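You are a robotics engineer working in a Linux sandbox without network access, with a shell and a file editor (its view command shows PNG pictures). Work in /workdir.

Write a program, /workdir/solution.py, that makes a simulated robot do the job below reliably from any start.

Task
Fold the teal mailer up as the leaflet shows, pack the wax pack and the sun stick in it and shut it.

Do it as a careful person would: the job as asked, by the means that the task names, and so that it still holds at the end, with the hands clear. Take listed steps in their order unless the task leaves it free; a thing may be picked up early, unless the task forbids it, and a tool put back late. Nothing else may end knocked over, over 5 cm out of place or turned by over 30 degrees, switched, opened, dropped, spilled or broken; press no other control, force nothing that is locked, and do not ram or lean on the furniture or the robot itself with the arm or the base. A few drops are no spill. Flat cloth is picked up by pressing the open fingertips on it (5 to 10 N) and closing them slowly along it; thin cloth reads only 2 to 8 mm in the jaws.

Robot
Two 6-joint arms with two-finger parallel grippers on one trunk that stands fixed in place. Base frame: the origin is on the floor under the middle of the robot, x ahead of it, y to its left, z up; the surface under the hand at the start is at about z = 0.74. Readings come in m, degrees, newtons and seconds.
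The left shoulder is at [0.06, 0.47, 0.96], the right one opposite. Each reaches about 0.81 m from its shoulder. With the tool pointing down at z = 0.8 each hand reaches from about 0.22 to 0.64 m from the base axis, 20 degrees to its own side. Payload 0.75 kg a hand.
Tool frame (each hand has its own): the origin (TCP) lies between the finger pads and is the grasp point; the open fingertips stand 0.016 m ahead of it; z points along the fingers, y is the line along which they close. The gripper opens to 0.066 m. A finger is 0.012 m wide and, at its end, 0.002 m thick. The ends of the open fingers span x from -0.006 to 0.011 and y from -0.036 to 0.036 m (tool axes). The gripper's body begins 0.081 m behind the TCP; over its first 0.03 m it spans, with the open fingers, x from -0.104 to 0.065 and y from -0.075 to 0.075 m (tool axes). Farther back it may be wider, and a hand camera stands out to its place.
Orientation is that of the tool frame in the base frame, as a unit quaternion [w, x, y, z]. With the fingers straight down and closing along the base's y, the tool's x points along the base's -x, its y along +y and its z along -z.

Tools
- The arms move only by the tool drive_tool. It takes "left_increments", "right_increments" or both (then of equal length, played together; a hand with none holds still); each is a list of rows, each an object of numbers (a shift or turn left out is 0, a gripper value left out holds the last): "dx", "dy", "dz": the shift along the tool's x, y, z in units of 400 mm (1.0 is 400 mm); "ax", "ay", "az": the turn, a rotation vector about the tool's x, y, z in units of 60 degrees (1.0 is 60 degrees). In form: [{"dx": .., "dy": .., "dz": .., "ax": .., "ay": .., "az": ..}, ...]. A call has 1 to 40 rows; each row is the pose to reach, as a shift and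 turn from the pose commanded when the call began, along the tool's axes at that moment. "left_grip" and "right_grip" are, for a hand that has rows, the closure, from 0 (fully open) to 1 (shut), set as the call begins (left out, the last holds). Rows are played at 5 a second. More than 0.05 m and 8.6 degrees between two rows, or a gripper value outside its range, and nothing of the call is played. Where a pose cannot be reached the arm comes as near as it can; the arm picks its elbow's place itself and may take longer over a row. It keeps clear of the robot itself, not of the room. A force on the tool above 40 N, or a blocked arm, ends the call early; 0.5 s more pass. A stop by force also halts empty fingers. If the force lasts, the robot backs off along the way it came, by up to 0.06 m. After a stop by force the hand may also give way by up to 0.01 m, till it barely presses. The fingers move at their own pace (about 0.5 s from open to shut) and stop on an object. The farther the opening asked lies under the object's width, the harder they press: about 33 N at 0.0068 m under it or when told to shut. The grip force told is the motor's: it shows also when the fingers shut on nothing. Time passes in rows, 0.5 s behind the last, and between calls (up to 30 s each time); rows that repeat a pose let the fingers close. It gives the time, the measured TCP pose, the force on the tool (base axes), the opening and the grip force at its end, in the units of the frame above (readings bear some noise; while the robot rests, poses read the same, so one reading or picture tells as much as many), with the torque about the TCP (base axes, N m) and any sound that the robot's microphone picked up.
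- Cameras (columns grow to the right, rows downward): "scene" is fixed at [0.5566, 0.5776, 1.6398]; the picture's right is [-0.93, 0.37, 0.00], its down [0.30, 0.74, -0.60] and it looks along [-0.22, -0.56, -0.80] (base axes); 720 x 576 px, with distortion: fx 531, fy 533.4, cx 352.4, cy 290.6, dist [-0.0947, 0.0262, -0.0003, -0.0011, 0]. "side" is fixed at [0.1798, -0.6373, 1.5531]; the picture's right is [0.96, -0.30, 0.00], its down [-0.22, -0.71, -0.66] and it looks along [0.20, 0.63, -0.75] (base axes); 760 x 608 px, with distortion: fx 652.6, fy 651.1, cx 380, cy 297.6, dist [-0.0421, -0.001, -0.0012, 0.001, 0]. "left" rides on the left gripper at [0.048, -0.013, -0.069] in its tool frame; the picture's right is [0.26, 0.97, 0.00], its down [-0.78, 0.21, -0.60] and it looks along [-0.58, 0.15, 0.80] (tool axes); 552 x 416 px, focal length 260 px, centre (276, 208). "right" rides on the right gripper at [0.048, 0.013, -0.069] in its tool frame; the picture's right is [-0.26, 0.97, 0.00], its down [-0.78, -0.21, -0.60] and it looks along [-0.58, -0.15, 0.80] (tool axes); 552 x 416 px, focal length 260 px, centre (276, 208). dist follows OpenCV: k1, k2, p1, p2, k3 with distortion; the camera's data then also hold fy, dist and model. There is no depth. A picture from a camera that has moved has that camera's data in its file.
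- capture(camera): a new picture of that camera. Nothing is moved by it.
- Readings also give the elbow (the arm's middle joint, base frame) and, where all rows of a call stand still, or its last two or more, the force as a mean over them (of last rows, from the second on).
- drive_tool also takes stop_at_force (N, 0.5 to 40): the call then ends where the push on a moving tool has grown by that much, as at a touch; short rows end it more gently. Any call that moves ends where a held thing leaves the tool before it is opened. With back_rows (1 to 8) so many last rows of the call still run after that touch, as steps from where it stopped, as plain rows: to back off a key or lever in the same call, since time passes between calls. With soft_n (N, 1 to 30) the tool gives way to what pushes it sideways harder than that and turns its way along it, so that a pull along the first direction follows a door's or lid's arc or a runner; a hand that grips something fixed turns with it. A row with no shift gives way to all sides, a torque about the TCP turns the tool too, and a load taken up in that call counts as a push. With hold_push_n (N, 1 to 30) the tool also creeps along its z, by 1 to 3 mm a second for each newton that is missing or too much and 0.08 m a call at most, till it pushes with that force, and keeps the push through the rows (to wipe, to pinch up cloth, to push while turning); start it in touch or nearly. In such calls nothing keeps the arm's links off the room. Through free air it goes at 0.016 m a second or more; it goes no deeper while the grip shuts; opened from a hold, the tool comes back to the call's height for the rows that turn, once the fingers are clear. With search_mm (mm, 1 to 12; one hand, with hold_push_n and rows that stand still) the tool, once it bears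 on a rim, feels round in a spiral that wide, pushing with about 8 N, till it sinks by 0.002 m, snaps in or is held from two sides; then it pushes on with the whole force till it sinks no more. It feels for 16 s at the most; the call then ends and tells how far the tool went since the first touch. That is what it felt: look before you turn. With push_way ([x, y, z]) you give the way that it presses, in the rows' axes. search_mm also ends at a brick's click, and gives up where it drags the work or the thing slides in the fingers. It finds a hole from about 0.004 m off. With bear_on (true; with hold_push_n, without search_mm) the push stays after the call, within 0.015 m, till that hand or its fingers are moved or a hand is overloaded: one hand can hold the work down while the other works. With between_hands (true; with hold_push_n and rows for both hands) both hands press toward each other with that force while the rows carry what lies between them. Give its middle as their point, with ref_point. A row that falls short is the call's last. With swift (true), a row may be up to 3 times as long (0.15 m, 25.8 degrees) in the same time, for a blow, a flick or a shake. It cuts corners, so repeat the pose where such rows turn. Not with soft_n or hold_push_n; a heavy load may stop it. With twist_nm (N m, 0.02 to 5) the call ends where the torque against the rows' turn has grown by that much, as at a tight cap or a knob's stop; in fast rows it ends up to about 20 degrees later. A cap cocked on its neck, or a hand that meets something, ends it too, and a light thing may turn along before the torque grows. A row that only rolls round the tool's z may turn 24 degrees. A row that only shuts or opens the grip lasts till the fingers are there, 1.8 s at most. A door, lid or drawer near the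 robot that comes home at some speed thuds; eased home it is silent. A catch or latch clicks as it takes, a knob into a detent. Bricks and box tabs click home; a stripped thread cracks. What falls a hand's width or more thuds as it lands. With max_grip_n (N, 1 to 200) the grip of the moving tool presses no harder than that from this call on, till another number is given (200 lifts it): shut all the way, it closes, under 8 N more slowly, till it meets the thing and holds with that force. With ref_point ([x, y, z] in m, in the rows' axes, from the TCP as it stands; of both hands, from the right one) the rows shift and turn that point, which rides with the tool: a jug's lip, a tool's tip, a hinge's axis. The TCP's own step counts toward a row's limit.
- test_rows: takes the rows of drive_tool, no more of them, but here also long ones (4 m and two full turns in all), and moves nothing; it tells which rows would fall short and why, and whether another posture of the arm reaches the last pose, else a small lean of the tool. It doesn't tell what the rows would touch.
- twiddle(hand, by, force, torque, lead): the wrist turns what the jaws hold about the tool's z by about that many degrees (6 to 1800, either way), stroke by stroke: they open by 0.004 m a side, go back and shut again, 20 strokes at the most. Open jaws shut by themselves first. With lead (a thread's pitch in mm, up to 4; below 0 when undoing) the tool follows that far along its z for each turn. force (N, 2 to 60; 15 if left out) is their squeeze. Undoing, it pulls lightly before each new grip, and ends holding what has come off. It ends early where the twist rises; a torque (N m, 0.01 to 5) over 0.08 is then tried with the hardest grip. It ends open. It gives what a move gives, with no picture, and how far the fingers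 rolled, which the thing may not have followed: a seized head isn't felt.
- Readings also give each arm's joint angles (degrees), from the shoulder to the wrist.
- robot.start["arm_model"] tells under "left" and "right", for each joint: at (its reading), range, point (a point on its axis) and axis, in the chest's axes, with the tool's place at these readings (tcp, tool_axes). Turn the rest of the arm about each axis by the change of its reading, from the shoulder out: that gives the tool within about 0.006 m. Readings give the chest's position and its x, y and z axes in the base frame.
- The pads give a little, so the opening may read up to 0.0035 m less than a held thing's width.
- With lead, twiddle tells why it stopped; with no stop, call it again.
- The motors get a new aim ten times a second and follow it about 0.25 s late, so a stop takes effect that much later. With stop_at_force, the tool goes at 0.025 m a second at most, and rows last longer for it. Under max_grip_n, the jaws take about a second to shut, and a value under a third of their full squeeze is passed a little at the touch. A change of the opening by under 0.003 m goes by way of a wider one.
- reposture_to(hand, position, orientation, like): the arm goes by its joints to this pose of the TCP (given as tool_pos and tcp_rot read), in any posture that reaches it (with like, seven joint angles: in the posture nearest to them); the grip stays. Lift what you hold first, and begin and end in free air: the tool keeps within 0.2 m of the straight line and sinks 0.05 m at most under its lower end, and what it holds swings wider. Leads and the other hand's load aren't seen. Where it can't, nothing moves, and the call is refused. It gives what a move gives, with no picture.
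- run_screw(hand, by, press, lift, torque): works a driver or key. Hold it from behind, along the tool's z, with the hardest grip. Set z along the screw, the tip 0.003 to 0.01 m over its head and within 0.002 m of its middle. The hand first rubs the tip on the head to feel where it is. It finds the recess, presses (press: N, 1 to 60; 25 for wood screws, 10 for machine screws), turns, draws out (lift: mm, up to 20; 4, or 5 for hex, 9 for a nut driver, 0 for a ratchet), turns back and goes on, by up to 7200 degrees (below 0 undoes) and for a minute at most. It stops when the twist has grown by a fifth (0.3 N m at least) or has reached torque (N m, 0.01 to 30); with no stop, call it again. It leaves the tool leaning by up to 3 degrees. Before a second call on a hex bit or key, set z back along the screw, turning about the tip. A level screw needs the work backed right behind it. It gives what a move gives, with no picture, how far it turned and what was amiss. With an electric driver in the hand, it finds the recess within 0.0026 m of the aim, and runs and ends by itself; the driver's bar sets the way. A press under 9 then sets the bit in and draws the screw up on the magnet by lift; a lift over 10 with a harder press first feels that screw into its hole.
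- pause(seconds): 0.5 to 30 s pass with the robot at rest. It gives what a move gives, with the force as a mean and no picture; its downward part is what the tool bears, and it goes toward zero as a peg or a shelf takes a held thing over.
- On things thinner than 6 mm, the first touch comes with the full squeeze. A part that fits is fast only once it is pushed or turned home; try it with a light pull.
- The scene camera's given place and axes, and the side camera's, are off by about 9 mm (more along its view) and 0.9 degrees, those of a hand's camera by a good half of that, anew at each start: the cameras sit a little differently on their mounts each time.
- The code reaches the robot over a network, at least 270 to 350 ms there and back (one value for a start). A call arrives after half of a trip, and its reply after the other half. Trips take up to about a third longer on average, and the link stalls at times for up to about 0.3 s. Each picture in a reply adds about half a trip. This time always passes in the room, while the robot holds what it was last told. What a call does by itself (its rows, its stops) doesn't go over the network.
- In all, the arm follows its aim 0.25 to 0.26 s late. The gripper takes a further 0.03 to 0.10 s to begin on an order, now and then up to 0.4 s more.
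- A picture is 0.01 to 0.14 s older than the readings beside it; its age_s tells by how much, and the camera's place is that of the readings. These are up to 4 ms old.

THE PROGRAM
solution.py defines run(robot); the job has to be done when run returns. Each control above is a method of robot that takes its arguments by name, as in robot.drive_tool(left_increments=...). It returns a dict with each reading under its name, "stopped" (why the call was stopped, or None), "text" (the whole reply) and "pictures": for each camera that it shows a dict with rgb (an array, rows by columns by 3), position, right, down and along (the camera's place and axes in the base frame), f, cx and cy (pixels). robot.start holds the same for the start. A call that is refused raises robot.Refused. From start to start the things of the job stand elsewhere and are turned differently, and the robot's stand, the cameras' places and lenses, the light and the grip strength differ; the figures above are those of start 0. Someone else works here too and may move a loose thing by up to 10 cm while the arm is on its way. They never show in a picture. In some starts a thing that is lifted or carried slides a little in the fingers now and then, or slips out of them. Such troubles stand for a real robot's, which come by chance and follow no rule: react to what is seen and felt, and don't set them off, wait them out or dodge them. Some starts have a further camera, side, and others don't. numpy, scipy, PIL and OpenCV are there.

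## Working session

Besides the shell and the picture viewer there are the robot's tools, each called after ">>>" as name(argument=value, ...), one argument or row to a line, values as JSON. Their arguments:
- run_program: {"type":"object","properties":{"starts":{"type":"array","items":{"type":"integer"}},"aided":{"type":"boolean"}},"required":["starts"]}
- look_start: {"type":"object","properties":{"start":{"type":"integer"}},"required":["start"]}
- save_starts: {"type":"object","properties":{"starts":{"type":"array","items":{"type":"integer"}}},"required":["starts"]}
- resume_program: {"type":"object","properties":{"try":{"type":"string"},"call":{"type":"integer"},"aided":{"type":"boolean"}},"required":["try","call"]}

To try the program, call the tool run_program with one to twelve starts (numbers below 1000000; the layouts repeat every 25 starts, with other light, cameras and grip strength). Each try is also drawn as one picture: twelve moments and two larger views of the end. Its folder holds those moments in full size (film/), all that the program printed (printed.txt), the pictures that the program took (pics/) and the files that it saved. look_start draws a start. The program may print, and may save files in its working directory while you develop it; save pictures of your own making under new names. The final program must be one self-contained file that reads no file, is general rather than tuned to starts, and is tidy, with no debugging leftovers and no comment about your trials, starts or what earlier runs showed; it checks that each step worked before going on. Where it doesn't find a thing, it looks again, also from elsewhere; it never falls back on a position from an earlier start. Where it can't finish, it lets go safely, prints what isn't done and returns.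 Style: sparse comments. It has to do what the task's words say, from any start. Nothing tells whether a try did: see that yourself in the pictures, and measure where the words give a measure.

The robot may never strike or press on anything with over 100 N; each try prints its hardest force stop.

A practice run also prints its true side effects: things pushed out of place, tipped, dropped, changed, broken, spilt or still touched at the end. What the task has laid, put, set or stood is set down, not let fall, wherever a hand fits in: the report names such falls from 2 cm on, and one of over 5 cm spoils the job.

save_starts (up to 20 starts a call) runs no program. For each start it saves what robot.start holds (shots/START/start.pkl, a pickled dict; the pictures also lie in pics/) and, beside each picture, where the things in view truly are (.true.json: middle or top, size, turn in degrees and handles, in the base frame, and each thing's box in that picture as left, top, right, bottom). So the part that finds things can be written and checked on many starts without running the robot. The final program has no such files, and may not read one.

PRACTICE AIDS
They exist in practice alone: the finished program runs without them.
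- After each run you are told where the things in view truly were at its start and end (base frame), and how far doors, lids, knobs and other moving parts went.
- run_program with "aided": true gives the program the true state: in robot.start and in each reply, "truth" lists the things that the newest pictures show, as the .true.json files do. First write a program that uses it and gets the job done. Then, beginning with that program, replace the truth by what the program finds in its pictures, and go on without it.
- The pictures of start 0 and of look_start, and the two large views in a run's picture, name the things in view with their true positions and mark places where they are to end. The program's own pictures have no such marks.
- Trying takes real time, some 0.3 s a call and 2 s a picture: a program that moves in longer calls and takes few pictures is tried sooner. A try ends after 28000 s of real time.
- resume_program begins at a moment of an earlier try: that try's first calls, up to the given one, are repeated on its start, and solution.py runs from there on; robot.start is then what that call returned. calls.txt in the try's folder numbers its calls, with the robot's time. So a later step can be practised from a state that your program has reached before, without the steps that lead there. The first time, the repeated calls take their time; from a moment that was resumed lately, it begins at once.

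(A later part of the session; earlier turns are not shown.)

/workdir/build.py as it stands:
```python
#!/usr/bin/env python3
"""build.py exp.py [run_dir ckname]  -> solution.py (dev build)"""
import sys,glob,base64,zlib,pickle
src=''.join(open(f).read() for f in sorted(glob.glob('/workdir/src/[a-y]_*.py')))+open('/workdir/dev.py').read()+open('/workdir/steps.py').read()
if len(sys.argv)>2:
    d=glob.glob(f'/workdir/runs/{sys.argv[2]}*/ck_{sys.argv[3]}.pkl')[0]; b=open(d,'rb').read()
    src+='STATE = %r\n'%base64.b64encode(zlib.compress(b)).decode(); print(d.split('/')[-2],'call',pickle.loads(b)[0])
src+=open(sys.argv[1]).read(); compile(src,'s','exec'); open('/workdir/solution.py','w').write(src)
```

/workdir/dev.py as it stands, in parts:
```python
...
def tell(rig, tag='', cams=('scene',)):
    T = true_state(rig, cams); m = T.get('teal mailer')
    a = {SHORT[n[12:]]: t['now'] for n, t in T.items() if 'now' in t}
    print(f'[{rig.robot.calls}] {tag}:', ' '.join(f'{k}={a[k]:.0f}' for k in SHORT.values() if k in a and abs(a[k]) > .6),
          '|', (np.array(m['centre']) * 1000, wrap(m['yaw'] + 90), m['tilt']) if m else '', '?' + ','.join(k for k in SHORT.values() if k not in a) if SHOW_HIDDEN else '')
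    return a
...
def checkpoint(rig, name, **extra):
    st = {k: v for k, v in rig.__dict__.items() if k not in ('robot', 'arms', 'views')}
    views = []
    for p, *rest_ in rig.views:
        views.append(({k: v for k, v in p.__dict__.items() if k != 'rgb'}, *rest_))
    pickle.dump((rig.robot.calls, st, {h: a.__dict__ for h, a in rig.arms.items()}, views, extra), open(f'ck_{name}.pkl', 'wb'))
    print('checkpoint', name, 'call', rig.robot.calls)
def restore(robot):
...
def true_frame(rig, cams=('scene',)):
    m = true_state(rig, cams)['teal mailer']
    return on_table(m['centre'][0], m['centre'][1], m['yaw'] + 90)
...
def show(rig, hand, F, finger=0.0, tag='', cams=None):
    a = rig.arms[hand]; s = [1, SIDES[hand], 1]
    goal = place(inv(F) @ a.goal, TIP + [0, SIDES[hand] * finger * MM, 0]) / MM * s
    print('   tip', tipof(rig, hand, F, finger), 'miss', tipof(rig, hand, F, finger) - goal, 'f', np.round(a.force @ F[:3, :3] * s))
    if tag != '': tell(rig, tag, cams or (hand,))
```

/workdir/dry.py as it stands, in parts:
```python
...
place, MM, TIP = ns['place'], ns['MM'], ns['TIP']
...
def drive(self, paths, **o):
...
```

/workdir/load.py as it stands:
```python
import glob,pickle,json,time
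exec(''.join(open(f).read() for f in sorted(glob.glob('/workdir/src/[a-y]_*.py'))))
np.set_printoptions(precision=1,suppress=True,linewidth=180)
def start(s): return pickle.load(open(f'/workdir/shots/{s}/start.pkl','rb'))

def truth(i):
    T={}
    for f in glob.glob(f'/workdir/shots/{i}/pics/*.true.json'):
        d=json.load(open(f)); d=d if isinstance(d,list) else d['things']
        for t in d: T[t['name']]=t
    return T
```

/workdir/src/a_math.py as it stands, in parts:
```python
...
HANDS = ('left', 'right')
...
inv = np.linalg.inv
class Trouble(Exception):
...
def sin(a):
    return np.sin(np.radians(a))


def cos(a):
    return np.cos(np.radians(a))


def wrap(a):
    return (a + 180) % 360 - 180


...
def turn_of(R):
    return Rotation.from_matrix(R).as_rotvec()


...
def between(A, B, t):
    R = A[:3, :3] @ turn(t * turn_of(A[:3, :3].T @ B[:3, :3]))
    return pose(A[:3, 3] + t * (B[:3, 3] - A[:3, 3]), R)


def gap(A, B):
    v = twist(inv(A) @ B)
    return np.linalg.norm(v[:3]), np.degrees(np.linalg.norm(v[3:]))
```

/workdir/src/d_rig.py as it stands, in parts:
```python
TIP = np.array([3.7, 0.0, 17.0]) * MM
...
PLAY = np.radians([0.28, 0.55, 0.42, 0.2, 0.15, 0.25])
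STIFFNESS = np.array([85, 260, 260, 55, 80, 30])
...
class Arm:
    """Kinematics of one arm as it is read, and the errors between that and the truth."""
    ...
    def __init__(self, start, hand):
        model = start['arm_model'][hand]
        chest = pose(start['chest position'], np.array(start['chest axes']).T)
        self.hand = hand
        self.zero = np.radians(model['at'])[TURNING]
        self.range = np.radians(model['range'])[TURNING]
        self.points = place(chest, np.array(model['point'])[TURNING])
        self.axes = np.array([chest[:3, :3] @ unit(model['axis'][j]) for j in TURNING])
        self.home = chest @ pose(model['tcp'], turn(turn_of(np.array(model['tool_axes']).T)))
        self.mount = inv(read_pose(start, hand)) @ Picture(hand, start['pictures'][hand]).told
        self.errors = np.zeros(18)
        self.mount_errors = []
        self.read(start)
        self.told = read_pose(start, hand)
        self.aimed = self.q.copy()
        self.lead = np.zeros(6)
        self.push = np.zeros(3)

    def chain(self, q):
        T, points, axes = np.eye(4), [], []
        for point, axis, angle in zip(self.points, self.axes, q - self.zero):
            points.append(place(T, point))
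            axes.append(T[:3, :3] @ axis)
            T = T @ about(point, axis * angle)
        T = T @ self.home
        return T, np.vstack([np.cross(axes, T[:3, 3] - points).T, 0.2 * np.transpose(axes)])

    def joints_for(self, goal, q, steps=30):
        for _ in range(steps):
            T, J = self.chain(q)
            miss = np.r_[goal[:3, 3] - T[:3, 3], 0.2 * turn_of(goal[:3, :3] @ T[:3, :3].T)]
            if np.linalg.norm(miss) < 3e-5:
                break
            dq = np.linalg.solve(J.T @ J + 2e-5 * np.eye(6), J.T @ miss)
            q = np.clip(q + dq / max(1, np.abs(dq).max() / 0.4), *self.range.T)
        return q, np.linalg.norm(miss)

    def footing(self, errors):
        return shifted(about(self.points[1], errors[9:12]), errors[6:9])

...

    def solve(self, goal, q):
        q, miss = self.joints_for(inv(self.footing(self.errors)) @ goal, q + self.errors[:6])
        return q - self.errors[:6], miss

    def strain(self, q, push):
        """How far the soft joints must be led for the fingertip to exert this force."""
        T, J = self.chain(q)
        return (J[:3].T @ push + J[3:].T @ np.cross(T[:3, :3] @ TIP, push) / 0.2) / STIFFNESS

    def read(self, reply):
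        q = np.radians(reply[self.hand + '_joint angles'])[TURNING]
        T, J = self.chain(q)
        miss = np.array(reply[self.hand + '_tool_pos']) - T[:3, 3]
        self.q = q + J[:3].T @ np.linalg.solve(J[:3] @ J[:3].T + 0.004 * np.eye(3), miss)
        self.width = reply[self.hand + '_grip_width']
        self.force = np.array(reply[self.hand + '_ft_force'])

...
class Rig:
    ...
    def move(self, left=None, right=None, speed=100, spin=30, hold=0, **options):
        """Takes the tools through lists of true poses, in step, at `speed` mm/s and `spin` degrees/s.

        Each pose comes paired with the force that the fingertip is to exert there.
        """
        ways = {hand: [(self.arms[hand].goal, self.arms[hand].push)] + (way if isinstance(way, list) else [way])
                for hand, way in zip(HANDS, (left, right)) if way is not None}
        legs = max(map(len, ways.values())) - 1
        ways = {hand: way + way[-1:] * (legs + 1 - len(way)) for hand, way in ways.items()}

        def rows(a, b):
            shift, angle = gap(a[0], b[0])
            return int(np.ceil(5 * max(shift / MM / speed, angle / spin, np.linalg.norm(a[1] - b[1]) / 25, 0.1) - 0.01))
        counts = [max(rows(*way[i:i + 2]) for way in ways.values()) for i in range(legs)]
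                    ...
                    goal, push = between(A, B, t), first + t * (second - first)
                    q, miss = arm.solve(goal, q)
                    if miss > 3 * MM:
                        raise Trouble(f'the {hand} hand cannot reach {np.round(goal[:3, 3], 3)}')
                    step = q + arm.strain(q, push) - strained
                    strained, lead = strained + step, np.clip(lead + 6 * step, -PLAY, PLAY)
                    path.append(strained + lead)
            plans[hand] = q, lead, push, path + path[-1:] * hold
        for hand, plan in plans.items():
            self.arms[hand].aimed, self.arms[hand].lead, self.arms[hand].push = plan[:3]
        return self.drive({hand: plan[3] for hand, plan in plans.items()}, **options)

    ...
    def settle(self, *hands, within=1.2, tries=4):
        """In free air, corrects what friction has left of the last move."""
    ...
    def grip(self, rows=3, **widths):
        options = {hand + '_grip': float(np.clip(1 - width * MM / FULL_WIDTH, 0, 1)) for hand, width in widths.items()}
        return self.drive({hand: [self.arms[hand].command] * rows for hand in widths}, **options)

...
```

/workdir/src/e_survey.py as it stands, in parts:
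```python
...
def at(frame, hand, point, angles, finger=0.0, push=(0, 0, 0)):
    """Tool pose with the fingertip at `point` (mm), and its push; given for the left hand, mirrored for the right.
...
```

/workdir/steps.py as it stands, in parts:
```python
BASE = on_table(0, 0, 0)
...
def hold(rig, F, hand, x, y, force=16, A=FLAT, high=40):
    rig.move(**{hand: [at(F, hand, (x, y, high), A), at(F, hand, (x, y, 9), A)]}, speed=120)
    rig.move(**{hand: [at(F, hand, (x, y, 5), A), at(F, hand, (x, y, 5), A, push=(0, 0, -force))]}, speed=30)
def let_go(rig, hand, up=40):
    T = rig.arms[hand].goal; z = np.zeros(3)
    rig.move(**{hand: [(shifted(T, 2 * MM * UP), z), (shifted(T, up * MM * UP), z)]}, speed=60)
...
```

>>> resume_program(
  try="runs/014_start6",
  call=61,
  aided=true,
)

```text
start 6: the program ran to its end; ended at 136 s after 21 calls; force stops 0; side effects: guest mailer is still touched; guest mailer left back ear is still touched; picture: runs/015_start6/film.png
truly, at the start (base frame, m): teal mailer middle [0.37, 0.003, 0.741], turned -113.0 degrees; wax pack middle [0.418, 0.376, 0.75], turned -17.0 degrees; teal mailer inside top [0.373, 0.001, 0.743], turned -113.0 degrees; sun stick middle [0.482, -0.311, 0.749], turned -20.0 degrees; teal mailer right outer wall middle [0.325, -0.103, 0.741], turned to -0.0 degrees (shut 90.0, open 0.0); teal mailer right wall top middle [0.312, -0.135, 0.741], turned to -0.0 degrees (shut 90.0, open 0.0); teal mailer right back ear middle [0.403, -0.121, 0.741], turned to 0.0 degrees (shut 90.0, open 0.0); teal mailer right inner wall middle [0.298, -0.167, 0.741], turned to -0.0 degrees (shut 90.0, open 0.0); teal mailer right front ear middle [0.258, -0.06, 0.741], turned to -0.0 degrees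 (shut 90.0, open 0.0); teal mailer back wall middle [0.444, -0.029, 0.741], turned to -0.0 degrees (shut 90.0, open 0.0); teal mailer right lid wing middle [0.479, -0.147, 0.741], turned to 0.0 degrees (shut 90.0, open 0.0); teal mailer front wall middle [0.296, 0.034, 0.741], turned to 0.0 degrees (shut 90.0, open 0.0); teal mailer left front ear middle [0.336, 0.127, 0.741], turned to -0.0 degrees (shut 90.0, open 0.0); teal mailer lid middle [0.517, -0.059, 0.741], turned to -0.0 degrees (shut 90.0, open 0.0); teal mailer left outer wall middle [0.414, 0.109, 0.741], turned to -0.0 degrees (shut 90.0, open 0.0); teal mailer left wall top middle [0.428, 0.141, 0.741], turned to -0.0 degrees (shut 90.0, open 0.0)
truly, at the end (base frame, m): teal mailer middle [0.372, 0.007, 0.741], turned -98.0 degrees; wax pack middle [0.418, 0.376, 0.75], turned -17.0 degrees; teal mailer inside top [0.376, 0.006, 0.743], turned -98.0 degrees; sun stick middle [0.482, -0.311, 0.749], turned -20.0 degrees; teal mailer front wall middle [0.293, 0.019, 0.742], turned to 0.4 degrees (shut 90.0, open 0.0); teal mailer left back ear middle [0.461, 0.066, 0.761], turned to 115.1 degrees (shut 90.0, open 0.0); teal mailer left outer wall middle [0.389, 0.121, 0.742], turned to 0.1 degrees (shut 90.0, open 0.0); teal mailer left wall top middle [0.394, 0.155, 0.742], turned to -0.0 degrees (shut 90.0, open 0.0); teal mailer back wall middle [0.452, -0.005, 0.742], turned to 0.1 degrees (shut 90.0, open 0.0); teal mailer left front ear middle [0.309, 0.119, 0.742], turned to 0.0 degrees (shut 90.0, open 0.0); teal mailer right front ear middle [0.279, -0.082, 0.742], turned to 0.0 degrees (shut 90.0, open 0.0); teal mailer right outer wall middle [0.356, -0.107, 0.742], turned to 0.0 degrees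 (shut 90.0, open 0.0); teal mailer left inner wall middle [0.399, 0.189, 0.742], turned to -0.0 degrees (shut 90.0, open 0.0); teal mailer left lid wing middle [0.543, 0.078, 0.742], turned to 0.1 degrees (shut 90.0, open 0.0); teal mailer right back ear middle [0.436, -0.105, 0.742], turned to 0.2 degrees (shut 90.0, open 0.0); teal mailer right wall top middle [0.351, -0.141, 0.742], turned to -0.0 degrees (shut 90.0, open 0.0)
truly, parts that move: teal mailer right outer wall turns from 90 (shut) to 0 (open) degrees: -0 at the start, -0 to 0.1 on the way, 0 at the end; teal mailer right wall top turns from 90 (shut) to 0 (open) degrees: -0 at the start, -0 to -0 on the way, -0 at the end; teal mailer right back ear turns from 90 (shut) to 0 (open) degrees: 0 at the start, 0 to 0.2 on the way, 0.2 at the end; teal mailer right inner wall turns from 90 (shut) to 0 (open) degrees: -0 at the start, -0 to -0 on the way, -0 at the end; teal mailer right front ear turns from 90 (shut) to 0 (open) degrees: -0 at the start, -0 to -0 on the way, 0 at the end; teal mailer back wall turns from 90 (shut) to 0 (open) degrees: -0 at the start, -0 to 6.7 on the way, 0.1 at the end; teal mailer right lid wing turns from 90 (shut) to 0 (open) degrees: 0 at the start, 0 to 0.1 on the way, 0.1 at the end; teal mailer front wall turns from 90 (shut) to 0 (open) degrees: 0 at the start, 0 to 0.4 on the way, 0.4 at the end
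   tip [89.6 97.3  0.9] miss [ 1.6  1.3 -2.1] f [-9.  5.  4.]
[70] under: lbe=19 | (array([372.,   7., 741.]), -8.0, 0) 
   tip [89.2 96.7  4.9] miss [-3.1  0.7 -8.9] f [11. -2. -7.]
[72] 20: B=2 lbe=23 | (array([372.,   7., 741.]), -8.0, 0) 
   tip [86.8 98.  14. ] miss [ -0.8   2.  -10.6] f [12. -3. -9.]
[74] 35: B=7 lbe=33 | (array([372.,   7., 742.]), -8.0, 0) 
   tip [89.2 84.9 20.4] miss [ 1.6  4.9 -4.2] f [-9.  6.  2.]
[76] 35: B=2 lbe=81 | (array([372.,   7., 741.]), -8.0, 0) 
   tip [91.8 66.  21. ] miss [ 4.2  6.  -3.6] f [-9.  5.  4.]
[78] 35: lbe=127 | (array([372.,   7., 741.]), -8.0, 0) 
   tip [75.9 62.8 33.5] miss [ 1.8  2.8 -5.3] f [ 9. -2. -5.]
[80] 60: lbe=119 | (array([372.,   7., 741.]), -8.0, 0) 
   tip [58.6 62.2 41.2] miss [ 2.7  2.2 -4.7] f [ 9. -1. -6.]
[82] 85: lbe=115 | (array([372.,   7., 741.]), -8.0, 0) 
[  30.    43.7   96.7   86.1   53.2 -127.8] [  30.3   43.    97.2   86.    53.2 -128.5]
```

```bash
cd /workdir && cat > x9.py <<'E'
def run(robot):
    rig, _ = restore(robot)
    rng = np.random.default_rng(1); log = []
    for P, A in (((450, 170, 90), (-90, 58, -90)), ((330, 170, 110), (-90, 45, 0)), ((400, 160, 120), (-90, 10, -90)), ((400, 300, 100), (0, 0, 0))):
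        rig.move(*[at(BASE, h, P, A) for h in HANDS], speed=150)
        for i in range(14):
            d = rng.normal(size=3) * 16
            paths = {}
            for h, arm in rig.arms.items():
                q = arm.solve(at(BASE, h, P + d, np.array(A) + rng.normal(size=3) * 2)[0], arm.aimed)[0]
                paths[h] = [arm.aimed + (q - arm.aimed) * t for t in np.linspace(0.2, 1, 5)]; arm.aimed = q; arm.lead = np.zeros(6)
            before = {h: a.q.copy() for h, a in rig.arms.items()}
            rig.drive(paths)
            log.append({h: (before[h], a.aimed.copy(), a.q.copy(), a.force.copy(), a.chain(a.q)[1]) for h, a in rig.arms.items()})
    pickle.dump(log, open('log.pkl', 'wb'))
E
./build.py x9.py 007 cal && ./dry.py .37 .003 -8
```

```text
007_start6 call 35
```

>>> resume_program(
  try="runs/007_start6",
  call=35,
)

```text
start 6: the program ran to its end; ended at 186 s after 60 calls; force stops 0; side effects: none; picture: runs/016_start6/film.png
truly, at the start (base frame, m): teal mailer middle [0.37, 0.003, 0.741], turned -113.0 degrees; wax pack middle [0.418, 0.376, 0.75], turned -17.0 degrees; teal mailer inside top [0.373, 0.001, 0.743], turned -113.0 degrees; sun stick middle [0.482, -0.311, 0.749], turned -20.0 degrees; teal mailer right outer wall middle [0.325, -0.103, 0.741], turned to -0.0 degrees (shut 90.0, open 0.0); teal mailer right wall top middle [0.312, -0.135, 0.741], turned to -0.0 degrees (shut 90.0, open 0.0); teal mailer right back ear middle [0.403, -0.121, 0.741], turned to 0.0 degrees (shut 90.0, open 0.0); teal mailer right inner wall middle [0.298, -0.167, 0.741], turned to -0.0 degrees (shut 90.0, open 0.0); teal mailer right front ear middle [0.258, -0.06, 0.741], turned to -0.0 degrees (shut 90.0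, open 0.0); teal mailer back wall middle [0.444, -0.029, 0.741], turned to -0.0 degrees (shut 90.0, open 0.0); teal mailer right lid wing middle [0.479, -0.147, 0.741], turned to 0.0 degrees (shut 90.0, open 0.0); teal mailer front wall middle [0.296, 0.034, 0.741], turned to 0.0 degrees (shut 90.0, open 0.0); teal mailer left front ear middle [0.336, 0.127, 0.741], turned to -0.0 degrees (shut 90.0, open 0.0); teal mailer lid middle [0.517, -0.059, 0.741], turned to -0.0 degrees (shut 90.0, open 0.0); teal mailer left outer wall middle [0.414, 0.109, 0.741], turned to -0.0 degrees (shut 90.0, open 0.0); teal mailer left wall top middle [0.428, 0.141, 0.741], turned to -0.0 degrees (shut 90.0, open 0.0)
truly, at the end (base frame, m): teal mailer middle [0.37, 0.003, 0.741], turned -113.0 degrees; wax pack middle [0.418, 0.376, 0.75], turned -17.0 degrees; teal mailer inside top [0.373, 0.001, 0.743], turned -113.0 degrees; sun stick middle [0.482, -0.311, 0.749], turned -20.0 degrees; teal mailer left inner wall middle [0.441, 0.172, 0.741], turned to -0.0 degrees (shut 90.0, open 0.0); teal mailer left wall top middle [0.428, 0.141, 0.741], turned to -0.0 degrees (shut 90.0, open 0.0); teal mailer right lid wing middle [0.479, -0.147, 0.741], turned to 0.0 degrees (shut 90.0, open 0.0); teal mailer right inner wall middle [0.298, -0.167, 0.741], turned to -0.0 degrees (shut 90.0, open 0.0); teal mailer right back ear middle [0.403, -0.121, 0.741], turned to 0.0 degrees (shut 90.0, open 0.0); teal mailer left front ear middle [0.336, 0.127, 0.741], turned to -0.0 degrees (shut 90.0, open 0.0); teal mailer left outer wall middle [0.414, 0.109, 0.741], turned to -0.0 degrees (shut 90.0, open 0.0); teal mailer right wall top middle [0.312, -0.135, 0.741], turned to -0.0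 degrees (shut 90.0, open 0.0); teal mailer right outer wall middle [0.325, -0.103, 0.741], turned to -0.0 degrees (shut 90.0, open 0.0); teal mailer left back ear middle [0.482, 0.065, 0.741], turned to 0.0 degrees (shut 90.0, open 0.0); teal mailer lid middle [0.517, -0.059, 0.741], turned to -0.0 degrees (shut 90.0, open 0.0); teal mailer back wall middle [0.444, -0.029, 0.741], turned to -0.0 degrees (shut 90.0, open 0.0)
truly, parts that move: teal mailer right outer wall turns from 90 (shut) to 0 (open) degrees: -0 at the start, -0 to -0 on the way, -0 at the end; teal mailer right wall top turns from 90 (shut) to 0 (open) degrees: -0 at the start, -0 to -0 on the way, -0 at the end; teal mailer right back ear turns from 90 (shut) to 0 (open) degrees: 0 at the start, 0 to 0 on the way, 0 at the end; teal mailer right inner wall turns from 90 (shut) to 0 (open) degrees: -0 at the start, -0 to -0 on the way, -0 at the end; teal mailer right front ear turns from 90 (shut) to 0 (open) degrees: -0 at the start, -0 to -0 on the way, -0 at the end; teal mailer back wall turns from 90 (shut) to 0 (open) degrees: -0 at the start, -0 to -0 on the way, -0 at the end; teal mailer right lid wing turns from 90 (shut) to 0 (open) degrees: 0 at the start, 0 to 0 on the way, 0 at the end; teal mailer front wall turns from 90 (shut) to 0 (open) degrees: 0 at the start, 0 to 0 on the way, 0 at the end
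```

```bash
cd /workdir && cat > plot.py <<'E'
import numpy as np, cv2
def scatter(sets, name='tmp/m.png', cols=6, size=260):
    tiles=[]
    for title,x,y,c in sets:
        im=np.full((size,size,3),255,np.uint8); xr=np.abs(x).max()*1.05+1e-9; yr=np.abs(y).max()*1.05+1e-9
        cv2.line(im,(size//2,0),(size//2,size),(200,200,200)); cv2.line(im,(0,size//2),(size,size//2),(200,200,200))
        for a,b,k in zip(x,y,c): cv2.circle(im,(int(size/2*(1+a/xr)),int(size/2*(1-b/yr))),3,[(0,0,255),(0,160,0),(255,0,0),(0,0,0),(200,0,200),(0,160,200)][int(k)%6],-1)
        cv2.putText(im,f'{title} x{xr:.1f} y{yr:.2f}',(3,14),0,0.45,(0,0,0),1); cv2.rectangle(im,(0,0),(size-1,size-1),(0,0,0)); tiles.append(im)
    while len(tiles)%cols: tiles.append(tiles[0]*0)
    cv2.imwrite(name,np.vstack([np.hstack(tiles[i:i+cols]) for i in range(0,len(tiles),cols)]))
E
python3 - <<'E'
from load import *
from plot import scatter
log=pickle.load(open('runs/016_start6/log.pkl','rb'))
S=[]
for h in HANDS:
    B,A,Q=[np.degrees([l[h][k] for l in log]) for k in range(3)]
    for j in range(6): S.append((f'{h}{j}',(Q-B)[:,j],(A-Q)[:,j],np.arange(len(log))//14))
scatter(S)
E
```

```text
(no output)
```

View /workdir/tmp/m.png

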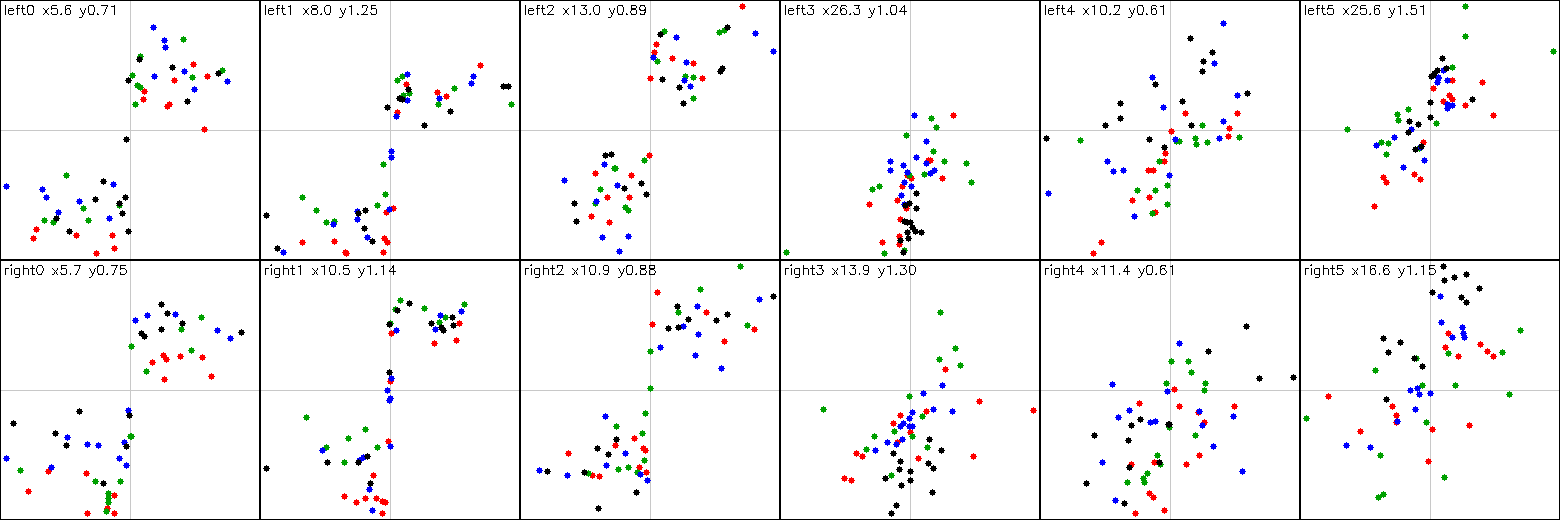

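```bash
cd /workdir && python3 - <<'E'
from load import *
from plot import scatter
np.set_printoptions(precision=2)
log=pickle.load(open('runs/016_start6/log.pkl','rb')); st=start(6)
S=[]
for h in HANDS:
    arm=Arm(st,h)
    B,A,Q=[np.array([l[h][k] for l in log]) for k in range(3)]
    rows=[];y=[];ok=[]
    for b,a,q in zip(B,A,Q):
        T,J=arm.chain(q); p=T[:3,3]-arm.told[:3,3]
        M=np.zeros((6,6)); M[:3,:3]=np.eye(3); M[:3,3:]=np.cross(np.eye(3),p).T; M[3:,3:]=0.2*np.eye(3)
        grav=np.diag(J[2]) 
        rows.append(np.hstack([np.diag(np.sign(q-b)),-np.linalg.solve(J,M),np.eye(6),grav,np.diag(np.sign(q-b))*np.abs(grav)])); y.append(a-q); ok.append(np.abs(q-b)>0.004)
    X=np.vstack(rows);y=np.concatenate(y);ok=np.concatenate(ok)
    for name,cols in (('play',range(6)),('+G',range(12)),('+bias',list(range(6))+list(range(12,18))),('+grav',list(range(6))+list(range(18,24))),('G+grav',list(range(12))+list(range(18,24))),('G+load',list(range(12))+list(range(24,30)))):
        cols=list(cols); c=np.linalg.lstsq(X[ok][:,cols],y[ok],rcond=1e-6)[0]; r=np.degrees(y-X[:,cols]@c)
        print(h,name,np.array([r[j::6][ok[j::6]].std() for j in range(6)]),np.degrees(c[:6]),c[6:]*1000)
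        if name=='+G':
            for j in range(6): S.append((f'{h}{j}',np.arange(len(log))[ok[j::6]]-28,r[j::6][ok[j::6]],(Q-B)[:,j][ok[j::6]]>0))
scatter(S)
E
```

```text
left play [0.12 0.23 0.17 0.26 0.19 0.28] [0.37 0.6  0.46 0.2  0.14 0.39] []
left +G [0.09 0.23 0.17 0.27 0.15 0.25] [0.37 0.61 0.46 0.16 0.13 0.38] [ 0.22 -0.59 -0.49 -5.    5.05 -0.21]
left +bias [0.12 0.23 0.17 0.26 0.19 0.28] [0.37 0.61 0.46 0.16 0.13 0.38] [-1.4  -5.3   0.38 -8.28 -0.52  3.07]
left +grav [0.12 0.22 0.17 0.36 0.17 0.25] [0.37 0.62 0.46 0.16 0.13 0.41] [      0.        12.78      -1.38     -88.18     -22.76 -104703.46]
left G+grav [0.09 0.21 0.18 0.21 0.15 0.23] [0.37 0.62 0.47 0.15 0.12 0.39] [     0.22     -0.45      7.06    -15.89    -12.15      0.36      0.       38.5      22.84     27.7      32.48 -39865.79]
left G+load [0.09 0.22 0.17 0.26 0.15 0.25] [0.37 0.22 0.24 0.07 0.12 0.37] [  0.22  -0.6   -0.53  -4.92   5.15  -0.26  -0.    16.2   15.59  27.38   2.3  619.81]
right play [0.15 0.18 0.15 0.35 0.18 0.4 ] [0.39 0.67 0.48 0.21 0.15 0.3 ] []
right +G [0.11 0.16 0.16 0.31 0.19 0.31] [0.37 0.67 0.47 0.17 0.12 0.28] [-0.58  0.74  1.53  6.28  5.4   1.03]
right +bias [0.15 0.18 0.15 0.35 0.18 0.4 ] [0.38 0.67 0.48 0.2  0.12 0.3 ] [-1.56 -0.92  0.07 -7.64 -3.12  2.84]
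right +grav [0.15 0.18 0.15 0.43 0.18 0.4 ] [0.39 0.67 0.48 0.22 0.15 0.3 ] [   -0.       2.67    -0.12   -70.85   -36.86 -2468.04]
right G+grav [0.11 0.12 0.15 0.24 0.17 0.28] [0.37 0.67 0.48 0.17 0.12 0.28] [     0.38      1.18     12.32     20.33    -17.52      1.39      0.       51.62     26.63     15.71     44.44 -23026.88]
right G+load [0.11 0.15 0.16 0.31 0.19 0.3 ] [0.37 0.02 0.52 0.13 0.13 0.34] [    -0.57      0.74      1.52      6.28      5.4       1.        0.       26.98     -3.15     13.93     -2.26 -37760.48]
```

View /workdir/tmp/m.png

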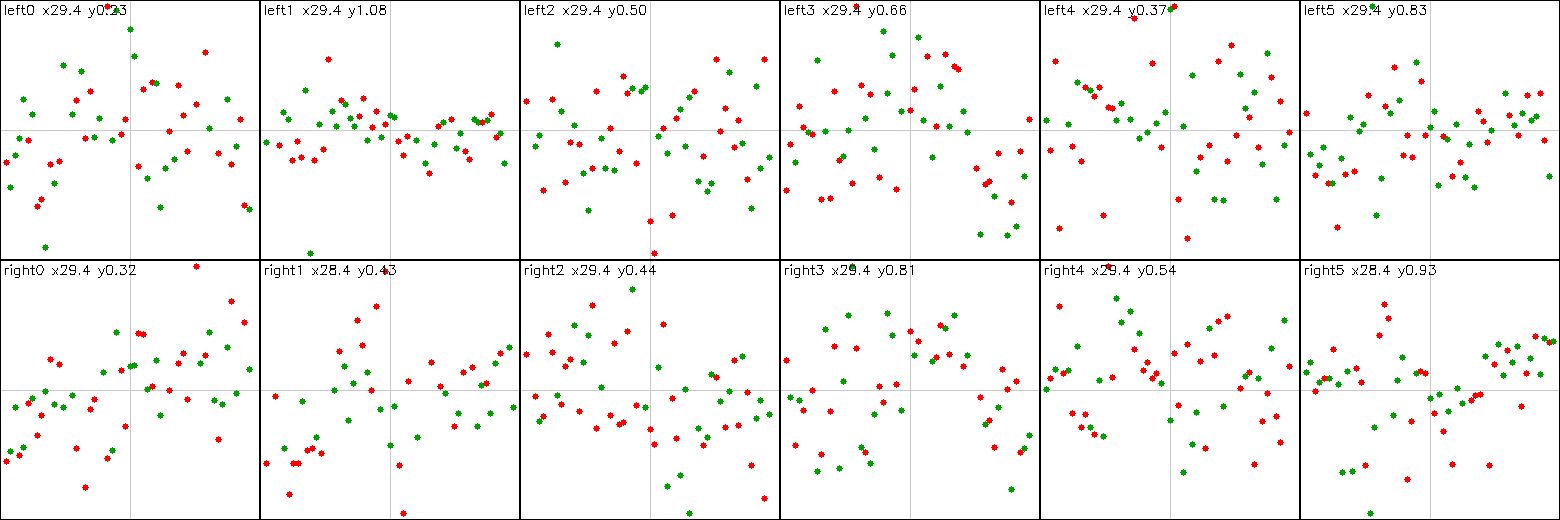

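```bash
cd /workdir && sed -i 's/^PLAY = .*/PLAY = np.radians([0.35, 0.65, 0.46, 0.18, 0.13, 0.3])/' src/d_rig.py && cat >> steps.py <<'E'
def moment(t, length):
    return length * 0.0095 * (10 + min(t, 18 + 0.4 * t))
def wall_arc(F, hand, end, t, y, A, finger=0, r=47, n=3, inward=0, extra=0):
    f = moment(t, 160) / r + extra
    return at(F, hand, (end * (49 + r * cos(t) + n * sin(t)), y, 1.3 + r * sin(t) - n * cos(t)), A, finger, (-end * f * sin(t), -inward, f * cos(t)))
def raise_wall(rig, F, hand, end, top=100):
    A = (-90, 58, -90)
    def arc(t, y=81, inward=3):
        return wall_arc(F, hand, end, t, y, (-90, 58, min(0, -90 + max(0, t - 25) * 1.2) if end > 0 else -90), 33, 42, 2, inward)
    rig.move(**{hand: [at(F, hand, (end * 88, 145, 20), A, 33), at(F, hand, (end * 88, 135, 3), A, 33)]}); rig.settle(hand)
    rig.move(**{hand: [at(F, hand, (end * 88, 100, 1), A, 33, (0, 0, -2)), at(F, hand, (end * 89, 82, 1), A, 33, (0, -4, -2))]}, speed=30); show(rig, hand, F, 33, 'under')
    for a, b in ((10, 30), (45, 60), (80, top)):
        rig.move(**{hand: [arc(a), arc(b)]}, speed=30); show(rig, hand, F, 33, b)
    rig.move(**{hand: [arc(80, 81, 0), arc(60, 90, 0), arc(45, 140, 0)]}, speed=60); tell(rig, 'back', (hand, 'scene'))
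def crease_wall(rig, F, hand, end):
    def arc(t, y=58, **k):
        return wall_arc(F, hand, end, t, y, (-90, np.interp(t, (130, 165), (55, 45)), 0), r=48, **k)
    rig.move(**{hand: [arc(35, 150), arc(35, 75)]}, speed=60); show(rig, hand, F, 0, 'in')
    for a, b in ((55, 75), (95, 115), (130, 145)):
        rig.move(**{hand: [arc(a), arc(b)]}, speed=40); show(rig, hand, F, 0, b, (hand, 'side'))
    rig.move(**{hand: [arc(160), arc(172), arc(172, extra=5)]}, speed=40, hold=3); show(rig, hand, F, 0, 172, (hand, 'side'))
    rig.move(**{hand: [arc(t) for t in (150, 120, 90, 70)] + [arc(70, 150)]}, speed=80); tell(rig, 'back', (hand, 'side', 'scene'))
E
cat > x10.py <<'E'
def run(robot):
    rig, _ = restore(robot)
    F = true_frame(rig, ('left', 'scene'))
    let_go(rig, 'right', 60); hold(rig, F, 'right', 10, 15, 14, (-10, 40, 0), 60)
    raise_wall(rig, F, 'left', 1)
    checkpoint(rig, 'a')
    let_go(rig, 'right', 60); rig.grip(left=0)
    F = true_frame(rig, ('left', 'scene'))
    rig.move(right=[at(F, 'right', (-20, 120, 90), (-20, 5, 0)), at(F, 'right', (0, 140, 80), (-90, 10, 0))]); hold(rig, F, 'right', 0, 140, 22)
    crease_wall(rig, F, 'left', 1)
    checkpoint(rig, 'b')
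E
./build.py x10.py 014 a && ./dry.py .37 .003 -8
```

```text
014_start6 call 61
  !let_go:688 {'right singular': (14.5, array([  56.,   43.,   98.,   76.,   14., -100.]))}
  !hold:684 {'right singular': (2.9, array([ 61.,  32., 103.,  -7.,   3.,   4.])), 'right qstep': (-42.8, 3)}
  !raise_wall:710 {'left table': (3.8, np.str_('rail'))}
   tip [89. 82.  1.] miss [0. 0. 0.] f [ 8. -2. -5.]
   tip [86.4 81.  20.6] miss [0. 0. 0.] f [ 8. -2. -5.]
   tip [71.7 81.  36.7] miss [0. 0. 0.] f [ 8. -2. -5.]
  !raise_wall:712 {'hands': (21.8, (np.str_('finger'), np.str_('rail')))}
   tip [43.7 81.  43. ] miss [0. 0. 0.] f [ 8. -2. -5.]
   tip [90.  75.  26.4] miss [0. 0. 0.] f [ 8. -2. -5.]
   tip [64.3 58.  46.9] miss [0. 0. 0.] f [ 8. -2. -5.]
   tip [31.4 58.  46.1] miss [0. 0. 0.] f [ 8. -2. -5.]
   tip [11.4 58.  31.3] miss [0. 0. 0.] f [ 8. -2. -5.]
   tip [ 1.9 58.  11. ] miss [0. 0. 0.] f [ 8. -2. -5.]
```

```bash
cd /workdir && python3 - <<'E'
s=open('src/d_rig.py').read()
a=s.index("    def joints_for("); b=s.index("    def footing(")
s=s[:a]+s[b:]
a=s.index("    def solve("); b=s.index("    def strain(")
s=s[:a]+'''    def solve(self, goal, q, wrist=True):
        """Joint readings for a true pose, the wrist bent down; without `wrist`, for the fingertip's place alone."""
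        goal, q = inv(self.footing(self.errors)) @ goal, q + self.errors[:6]
        n = 6 if wrist else 3
        for _ in range(60):
            T, J = self.chain(q)
            miss = np.r_[place(goal, TIP) - place(T, TIP), 0.2 * turn_of(goal[:3, :3] @ T[:3, :3].T)][:n]
            if np.linalg.norm(miss) < 3e-5:
                break
            dq = np.linalg.solve(J[:n, :n].T @ J[:n, :n] + 2e-5 * np.eye(n), J[:n, :n].T @ miss)
            q[:n] += dq / max(1, np.abs(dq).max() / 0.3)
        if wrist and q[4] < 0:
            q[3:] = q[3] + np.pi, -q[4], q[5] + np.pi
        q = np.radians(wrap(np.degrees(q - self.errors[:6])))
        if np.linalg.norm(miss) > 2 * MM or np.any(np.abs(q - self.range.mean(1)) > np.ptp(self.range, axis=1) / 2):
            raise Trouble(f'the {self.hand} hand cannot reach {np.round(goal[:3, 3], 3)}')
        return q

'''+s[b:]
s=s.replace("np.cross(axes, T[:3, 3] - points).T","np.cross(axes, place(T, TIP) - points).T")
s=s.replace("""        T, J = self.chain(q)
        return (J[:3].T @ push + J[3:].T @ np.cross(T[:3, :3] @ TIP, push) / 0.2) / STIFFNESS""","""        return self.chain(q)[1][:3].T @ push / STIFFNESS""")
a=s.index("        ways = {hand: [(self.arms[hand].goal"); b=s.index("        for hand, plan in plans.items():")
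s=s[:a]+'''        ways = {}
        for (hand, arm), way in zip(self.arms.items(), (left, right)):
            if way is not None:
                ways[hand] = [(arm.goal, arm.push, arm.aimed)]
                for T, push in way if isinstance(way, list) else [way]:
                    ways[hand].append((T, push, arm.solve(T, ways[hand][-1][2])))
        legs = max(map(len, ways.values())) - 1
        ways = {hand: way + way[-1:] * (legs + 1 - len(way)) for hand, way in ways.items()}

        def rows(a, b):
            shift, angle = gap(a[0], b[0])
            swing = np.degrees(np.abs(b[2] - a[2]).max())
            times = shift / MM / speed, angle / spin, swing / spin / 1.2, np.linalg.norm(a[1] - b[1]) / 25, 0.1
            return int(np.ceil(5 * max(times) - 0.01))
        counts = [max(rows(*way[i:i + 2]) for way in ways.values()) for i in range(legs)]
        plans = {}
        for hand, way in ways.items():
            arm = self.arms[hand]
            q, lead, path = arm.aimed, arm.lead, []
            strained = q + arm.strain(q, arm.push)
            for (A, first, a), (B, second, b), count in zip(way, way[1:], counts):
                for t in np.arange(1, count + 1) / count:
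                    push = first + t * (second - first)
                    q = arm.solve(between(A, B, t), a + t * (b - a), wrist=False)
                    step = q + arm.strain(q, push) - strained
                    strained, lead = strained + step, np.clip(lead + 6 * step, -PLAY, PLAY)
                    path.append(strained + lead)
            plans[hand] = q, lead, push, path + path[-1:] * hold
'''+s[b:]
open('src/d_rig.py','w').write(s)
E
sed -i "s/hold(rig, F, 'right', 10, 15, 14, (-10, 40, 0), 60)/hold(rig, F, 'right', 5, 25, 14, (-10, 40, 0), 70)/; s/rig.move(right=\[at(F, 'right', (-20, 120, 90), (-20, 5, 0)), at(F, 'right', (0, 140, 80), (-90, 10, 0))\]); hold(rig, F, 'right', 0, 140, 22)/hold(rig, F, 'right', 0, 140, 22, high=80)/" x10.py
./build.py x10.py 014 a && ./dry.py .37 .003 -8
```

```text
014_start6 call 61
  !let_go:695 {'right singular': (14.5, array([  56.,   43.,   98.,   76.,   14., -100.]))}
  !raise_wall:717 {'left table': (3.8, np.str_('rail'))}
   tip [89. 82.  1.] miss [0. 0. 0.] f [ 8. -2. -5.]
   tip [86.4 81.  20.6] miss [0. 0. 0.] f [ 8. -2. -5.]
   tip [71.7 81.  36.7] miss [0. 0. 0.] f [ 8. -2. -5.]
   tip [43.7 81.  43. ] miss [0. 0. 0.] f [ 8. -2. -5.]
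   tip [90.  75.  26.4] miss [0. 0. 0.] f [ 8. -2. -5.]
   tip [64.3 58.  46.9] miss [0. 0. 0.] f [ 8. -2. -5.]
   tip [31.4 58.  46.1] miss [0. 0. 0.] f [ 8. -2. -5.]
   tip [11.4 58.  31.3] miss [0. 0. 0.] f [ 8. -2. -5.]
   tip [ 1.9 58.  11. ] miss [0. 0. 0.] f [ 8. -2. -5.]
```

>>> resume_program(
  try="runs/014_start6",
  call=61,
  aided=true,
)

```text
start 6: the program ran to its end; ended at 185 s after 45 calls; force stops 1, the hardest at 41 N; side effects: none; picture: runs/017_start6/film.png
truly, at the start (base frame, m): teal mailer middle [0.37, 0.003, 0.741], turned -113.0 degrees; wax pack middle [0.418, 0.376, 0.75], turned -17.0 degrees; teal mailer inside top [0.373, 0.001, 0.743], turned -113.0 degrees; sun stick middle [0.482, -0.311, 0.749], turned -20.0 degrees; teal mailer right outer wall middle [0.325, -0.103, 0.741], turned to -0.0 degrees (shut 90.0, open 0.0); teal mailer right wall top middle [0.312, -0.135, 0.741], turned to -0.0 degrees (shut 90.0, open 0.0); teal mailer right back ear middle [0.403, -0.121, 0.741], turned to 0.0 degrees (shut 90.0, open 0.0); teal mailer right inner wall middle [0.298, -0.167, 0.741], turned to -0.0 degrees (shut 90.0, open 0.0); teal mailer right front ear middle [0.258, -0.06, 0.741], turned to -0.0 degrees (shut 90.0, open 0.0); teal mailer back wall middle [0.444, -0.029, 0.741], turned to -0.0 degrees (shut 90.0, open 0.0); teal mailer right lid wing middle [0.479, -0.147, 0.741], turned to 0.0 degrees (shut 90.0, open 0.0); teal mailer front wall middle [0.296, 0.034, 0.741], turned to 0.0 degrees (shut 90.0, open 0.0); teal mailer left front ear middle [0.336, 0.127, 0.741], turned to -0.0 degrees (shut 90.0, open 0.0); teal mailer lid middle [0.517, -0.059, 0.741], turned to -0.0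 degrees (shut 90.0, open 0.0); teal mailer left outer wall middle [0.414, 0.109, 0.741], turned to -0.0 degrees (shut 90.0, open 0.0); teal mailer left wall top middle [0.428, 0.141, 0.741], turned to -0.0 degrees (shut 90.0, open 0.0)
truly, at the end (base frame, m): teal mailer middle [0.314, -0.028, 0.742], turned -86.0 degrees; wax pack middle [0.418, 0.376, 0.75], turned -17.0 degrees; teal mailer inside top [0.318, -0.028, 0.743], turned -86.0 degrees; sun stick middle [0.482, -0.311, 0.749], turned -20.0 degrees; teal mailer right outer wall middle [0.323, -0.143, 0.741], turned to -0.0 degrees (shut 90.0, open 0.0); teal mailer right back ear middle [0.397, -0.124, 0.756], turned to 0.2 degrees (shut 90.0, open 0.0); teal mailer right wall top middle [0.326, -0.178, 0.742], turned to 0.4 degrees (shut 90.0, open 0.0); teal mailer right inner wall middle [0.328, -0.212, 0.742], turned to -0.0 degrees (shut 90.0, open 0.0); teal mailer left lid wing middle [0.453, 0.077, 0.793], turned to -7.4 degrees (shut 90.0, open 0.0); teal mailer right front ear middle [0.243, -0.136, 0.742], turned to 0.9 degrees (shut 90.0, open 0.0); teal mailer left back ear middle [0.379, 0.077, 0.761], turned to 14.9 degrees (shut 90.0, open 0.0); teal mailer right lid wing middle [0.466, -0.112, 0.796], turned to 0.1 degrees (shut 90.0, open 0.0); teal mailer back wall middle [0.391, -0.023, 0.757], turned to 29.8 degrees (shut 90.0, open 0.0); teal mailer front wall middle [0.234, -0.035, 0.742], turned to 0.0 degrees (shut 90.0, open 0.0); teal mailer left inner wall middle [0.3, 0.155, 0.742], turned to -0.0 degrees (shut 90.0, open 0.0); teal mailer left wall top middle [0.303, 0.121, 0.742], turned to -0.0 degrees (shut 90.0, open 0.0)
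truly, parts that move: teal mailer right outer wall turns from 90 (shut) to 0 (open) degrees: -0 at the start, -0.1 to 1.3 on the way, -0 at the end; teal mailer right wall top turns from 90 (shut) to 0 (open) degrees: -0 at the start, -0 to 1.3 on the way, 0.4 at the end; teal mailer right back ear turns from 90 (shut) to 0 (open) degrees: 0 at the start, 0 to 0.2 on the way, 0.2 at the end; teal mailer right inner wall turns from 90 (shut) to 0 (open) degrees: -0 at the start, -0 to -0 on the way, -0 at the end; teal mailer right front ear turns from 90 (shut) to 0 (open) degrees: -0 at the start, -0 to 1 on the way, 0.9 at the end; teal mailer back wall turns from 90 (shut) to 0 (open) degrees: -0 at the start, -0 to 82 on the way, 29.8 at the end; teal mailer right lid wing turns from 90 (shut) to 0 (open) degrees: 0 at the start, 0 to 0.1 on the way, 0.1 at the end; teal mailer front wall turns from 90 (shut) to 0 (open) degrees: 0 at the start, 0 to 0.2 on the way, 0 at the end
   tip [104.4  99.8   0.8] miss [15.4 17.8 -0.2] f [-6. 12.  7.]
[73] under: lbe=16 | (array([372.,   7., 741.]), -8.0, 0) 
   tip [89.2 85.5 11.2] miss [ 2.8  4.5 -9.4] f [ 14.   0. -10.]
[75] 30: B=11 lbe=32 | (array([372.,   7., 741.]), -8.0, 0) 
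   tip [76.4 88.2 29.7] miss [ 4.6  7.2 -7. ] f [13.  1. -9.]
[77] 60: B=40 lbe=31 | (array([371.,   7., 741.]), -8.0, 0) 
   tip [53.3 89.1 42.7] miss [ 9.6  8.1 -0.3] f [11.  5. -4.]
[79] 100: B=77 lbe=28 | (array([371.,   7., 741.]), -8.0, 0) 
[82] back: B=34 Lid=-1 lbe=15 | (array([371.,   7., 741.]), -8.0, 0) 
checkpoint a call 82
   tip [102.6  89.   26.8] miss [12.5 14.   0.5] f [-7.  9.  5.]
[90] in: B=30 Lid=-1 lbe=18 rt=1 | (array([371.,   6., 742.]), -8.0, 0) 
   tip [86.1 80.7 48.1] miss [21.8 22.7  1.2] f [13.  4. -1.]
[93] 75: B=51 Lid=-1 lbe=30 lw=-4 rt=1 | (array([370.,   6., 741.]), -8.0, 0) 
   tip [62.3 80.8 59.8] miss [30.9 22.8 13.7] f [13.  7.  5.]
[96] 115: B=75 Lid=-3 lbe=26 lw=-15 rt=1 | (array([369.,   6., 741.]), -7.0, 0) 
   tip [54.6 81.2 61.1] miss [43.2 23.2 29.8] f [12.  8. 16.]
[99] 145: B=82 Lid=-4 lbe=28 lw=-20 rt=1 | (array([369.,   6., 741.]), -7.0, 0) 
stopped: stopped in row 6 (left hand): the force on the tool passed its limit at 41 N (the readings are from after the stop); the commanded pose is now the measured one
   tip [63.6 83.9 58.5] miss [0. 0. 0.] f [ 1.  0. -1.]
[102] 172: B=59 Lid=-2 lbe=20 lw=-9 rfe=1 ro=1 rt=1 | (array([360.,   7., 744.]), -4.0, 2) 
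[106] back: B=30 lbe=15 lw=-7 rfe=1 | (array([314., -28., 742.]), 4.0, 0) 
checkpoint b call 106
```

```bash
cd /workdir && cat > mm.py <<'E'
#!/usr/bin/env python3
"""mm.py run n [cols] [width] [pattern] [skip]: last n pictures; fixed-camera ones are cropped round the mailer."""
import sys,glob,json,cv2,numpy as np
run=sorted(glob.glob(f'/workdir/runs/{sys.argv[1]}*'))[-1]; a=sys.argv[2:]+[None]*5
n=int(a[0]); cols=int(a[1] or 4); W=int(a[2] or 400); pat=a[3] or ''; skip=int(a[4] or 0)
fs=[f for f in sorted(glob.glob(run+'/pics/*.png'),key=lambda f:int(f.split('/')[-1].split('_')[0])) if any(p in f.split('/')[-1] for p in pat.split(','))]; fs=fs[len(fs)-n-skip:len(fs)-skip] if len(fs)>=n+skip else fs
T=[]
for f in fs:
    im=cv2.imread(f); name=f.split('/')[-1][:-4]
    if 'scene' in name or 'side' in name:
        d=json.load(open(f[:-4]+'.json')); p=np.array([0.39,0,0.8])-d['position']; z=p@d['along']
        c=np.array([p@d['right'],p@d['down']])/z*d['f']+[d['cx'],d['cy']]; w=0.56/z*d['f']
        M=np.array([[W/w,0,W/2-c[0]*W/w],[0,W/w,W*3/8-c[1]*W/w]]); im=cv2.warpAffine(im,M,(W,W*3//4),flags=cv2.INTER_CUBIC)
    else: im=cv2.resize(im,(W,W*3//4),interpolation=cv2.INTER_AREA)
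    im=np.uint8(255*(im/255.)**0.7); cv2.putText(im,name,(2,12),0,0.45,(0,255,255),1); T.append(im)
while len(T)%cols: T.append(T[0]*0)
cv2.imwrite('/workdir/tmp/m.png',np.vstack([np.hstack(T[i:i+cols]) for i in range(0,len(T),cols)]))
E
chmod +x mm.py; ./mm.py 017 8 4 400 left,side 4
```

```text
(no output)
```

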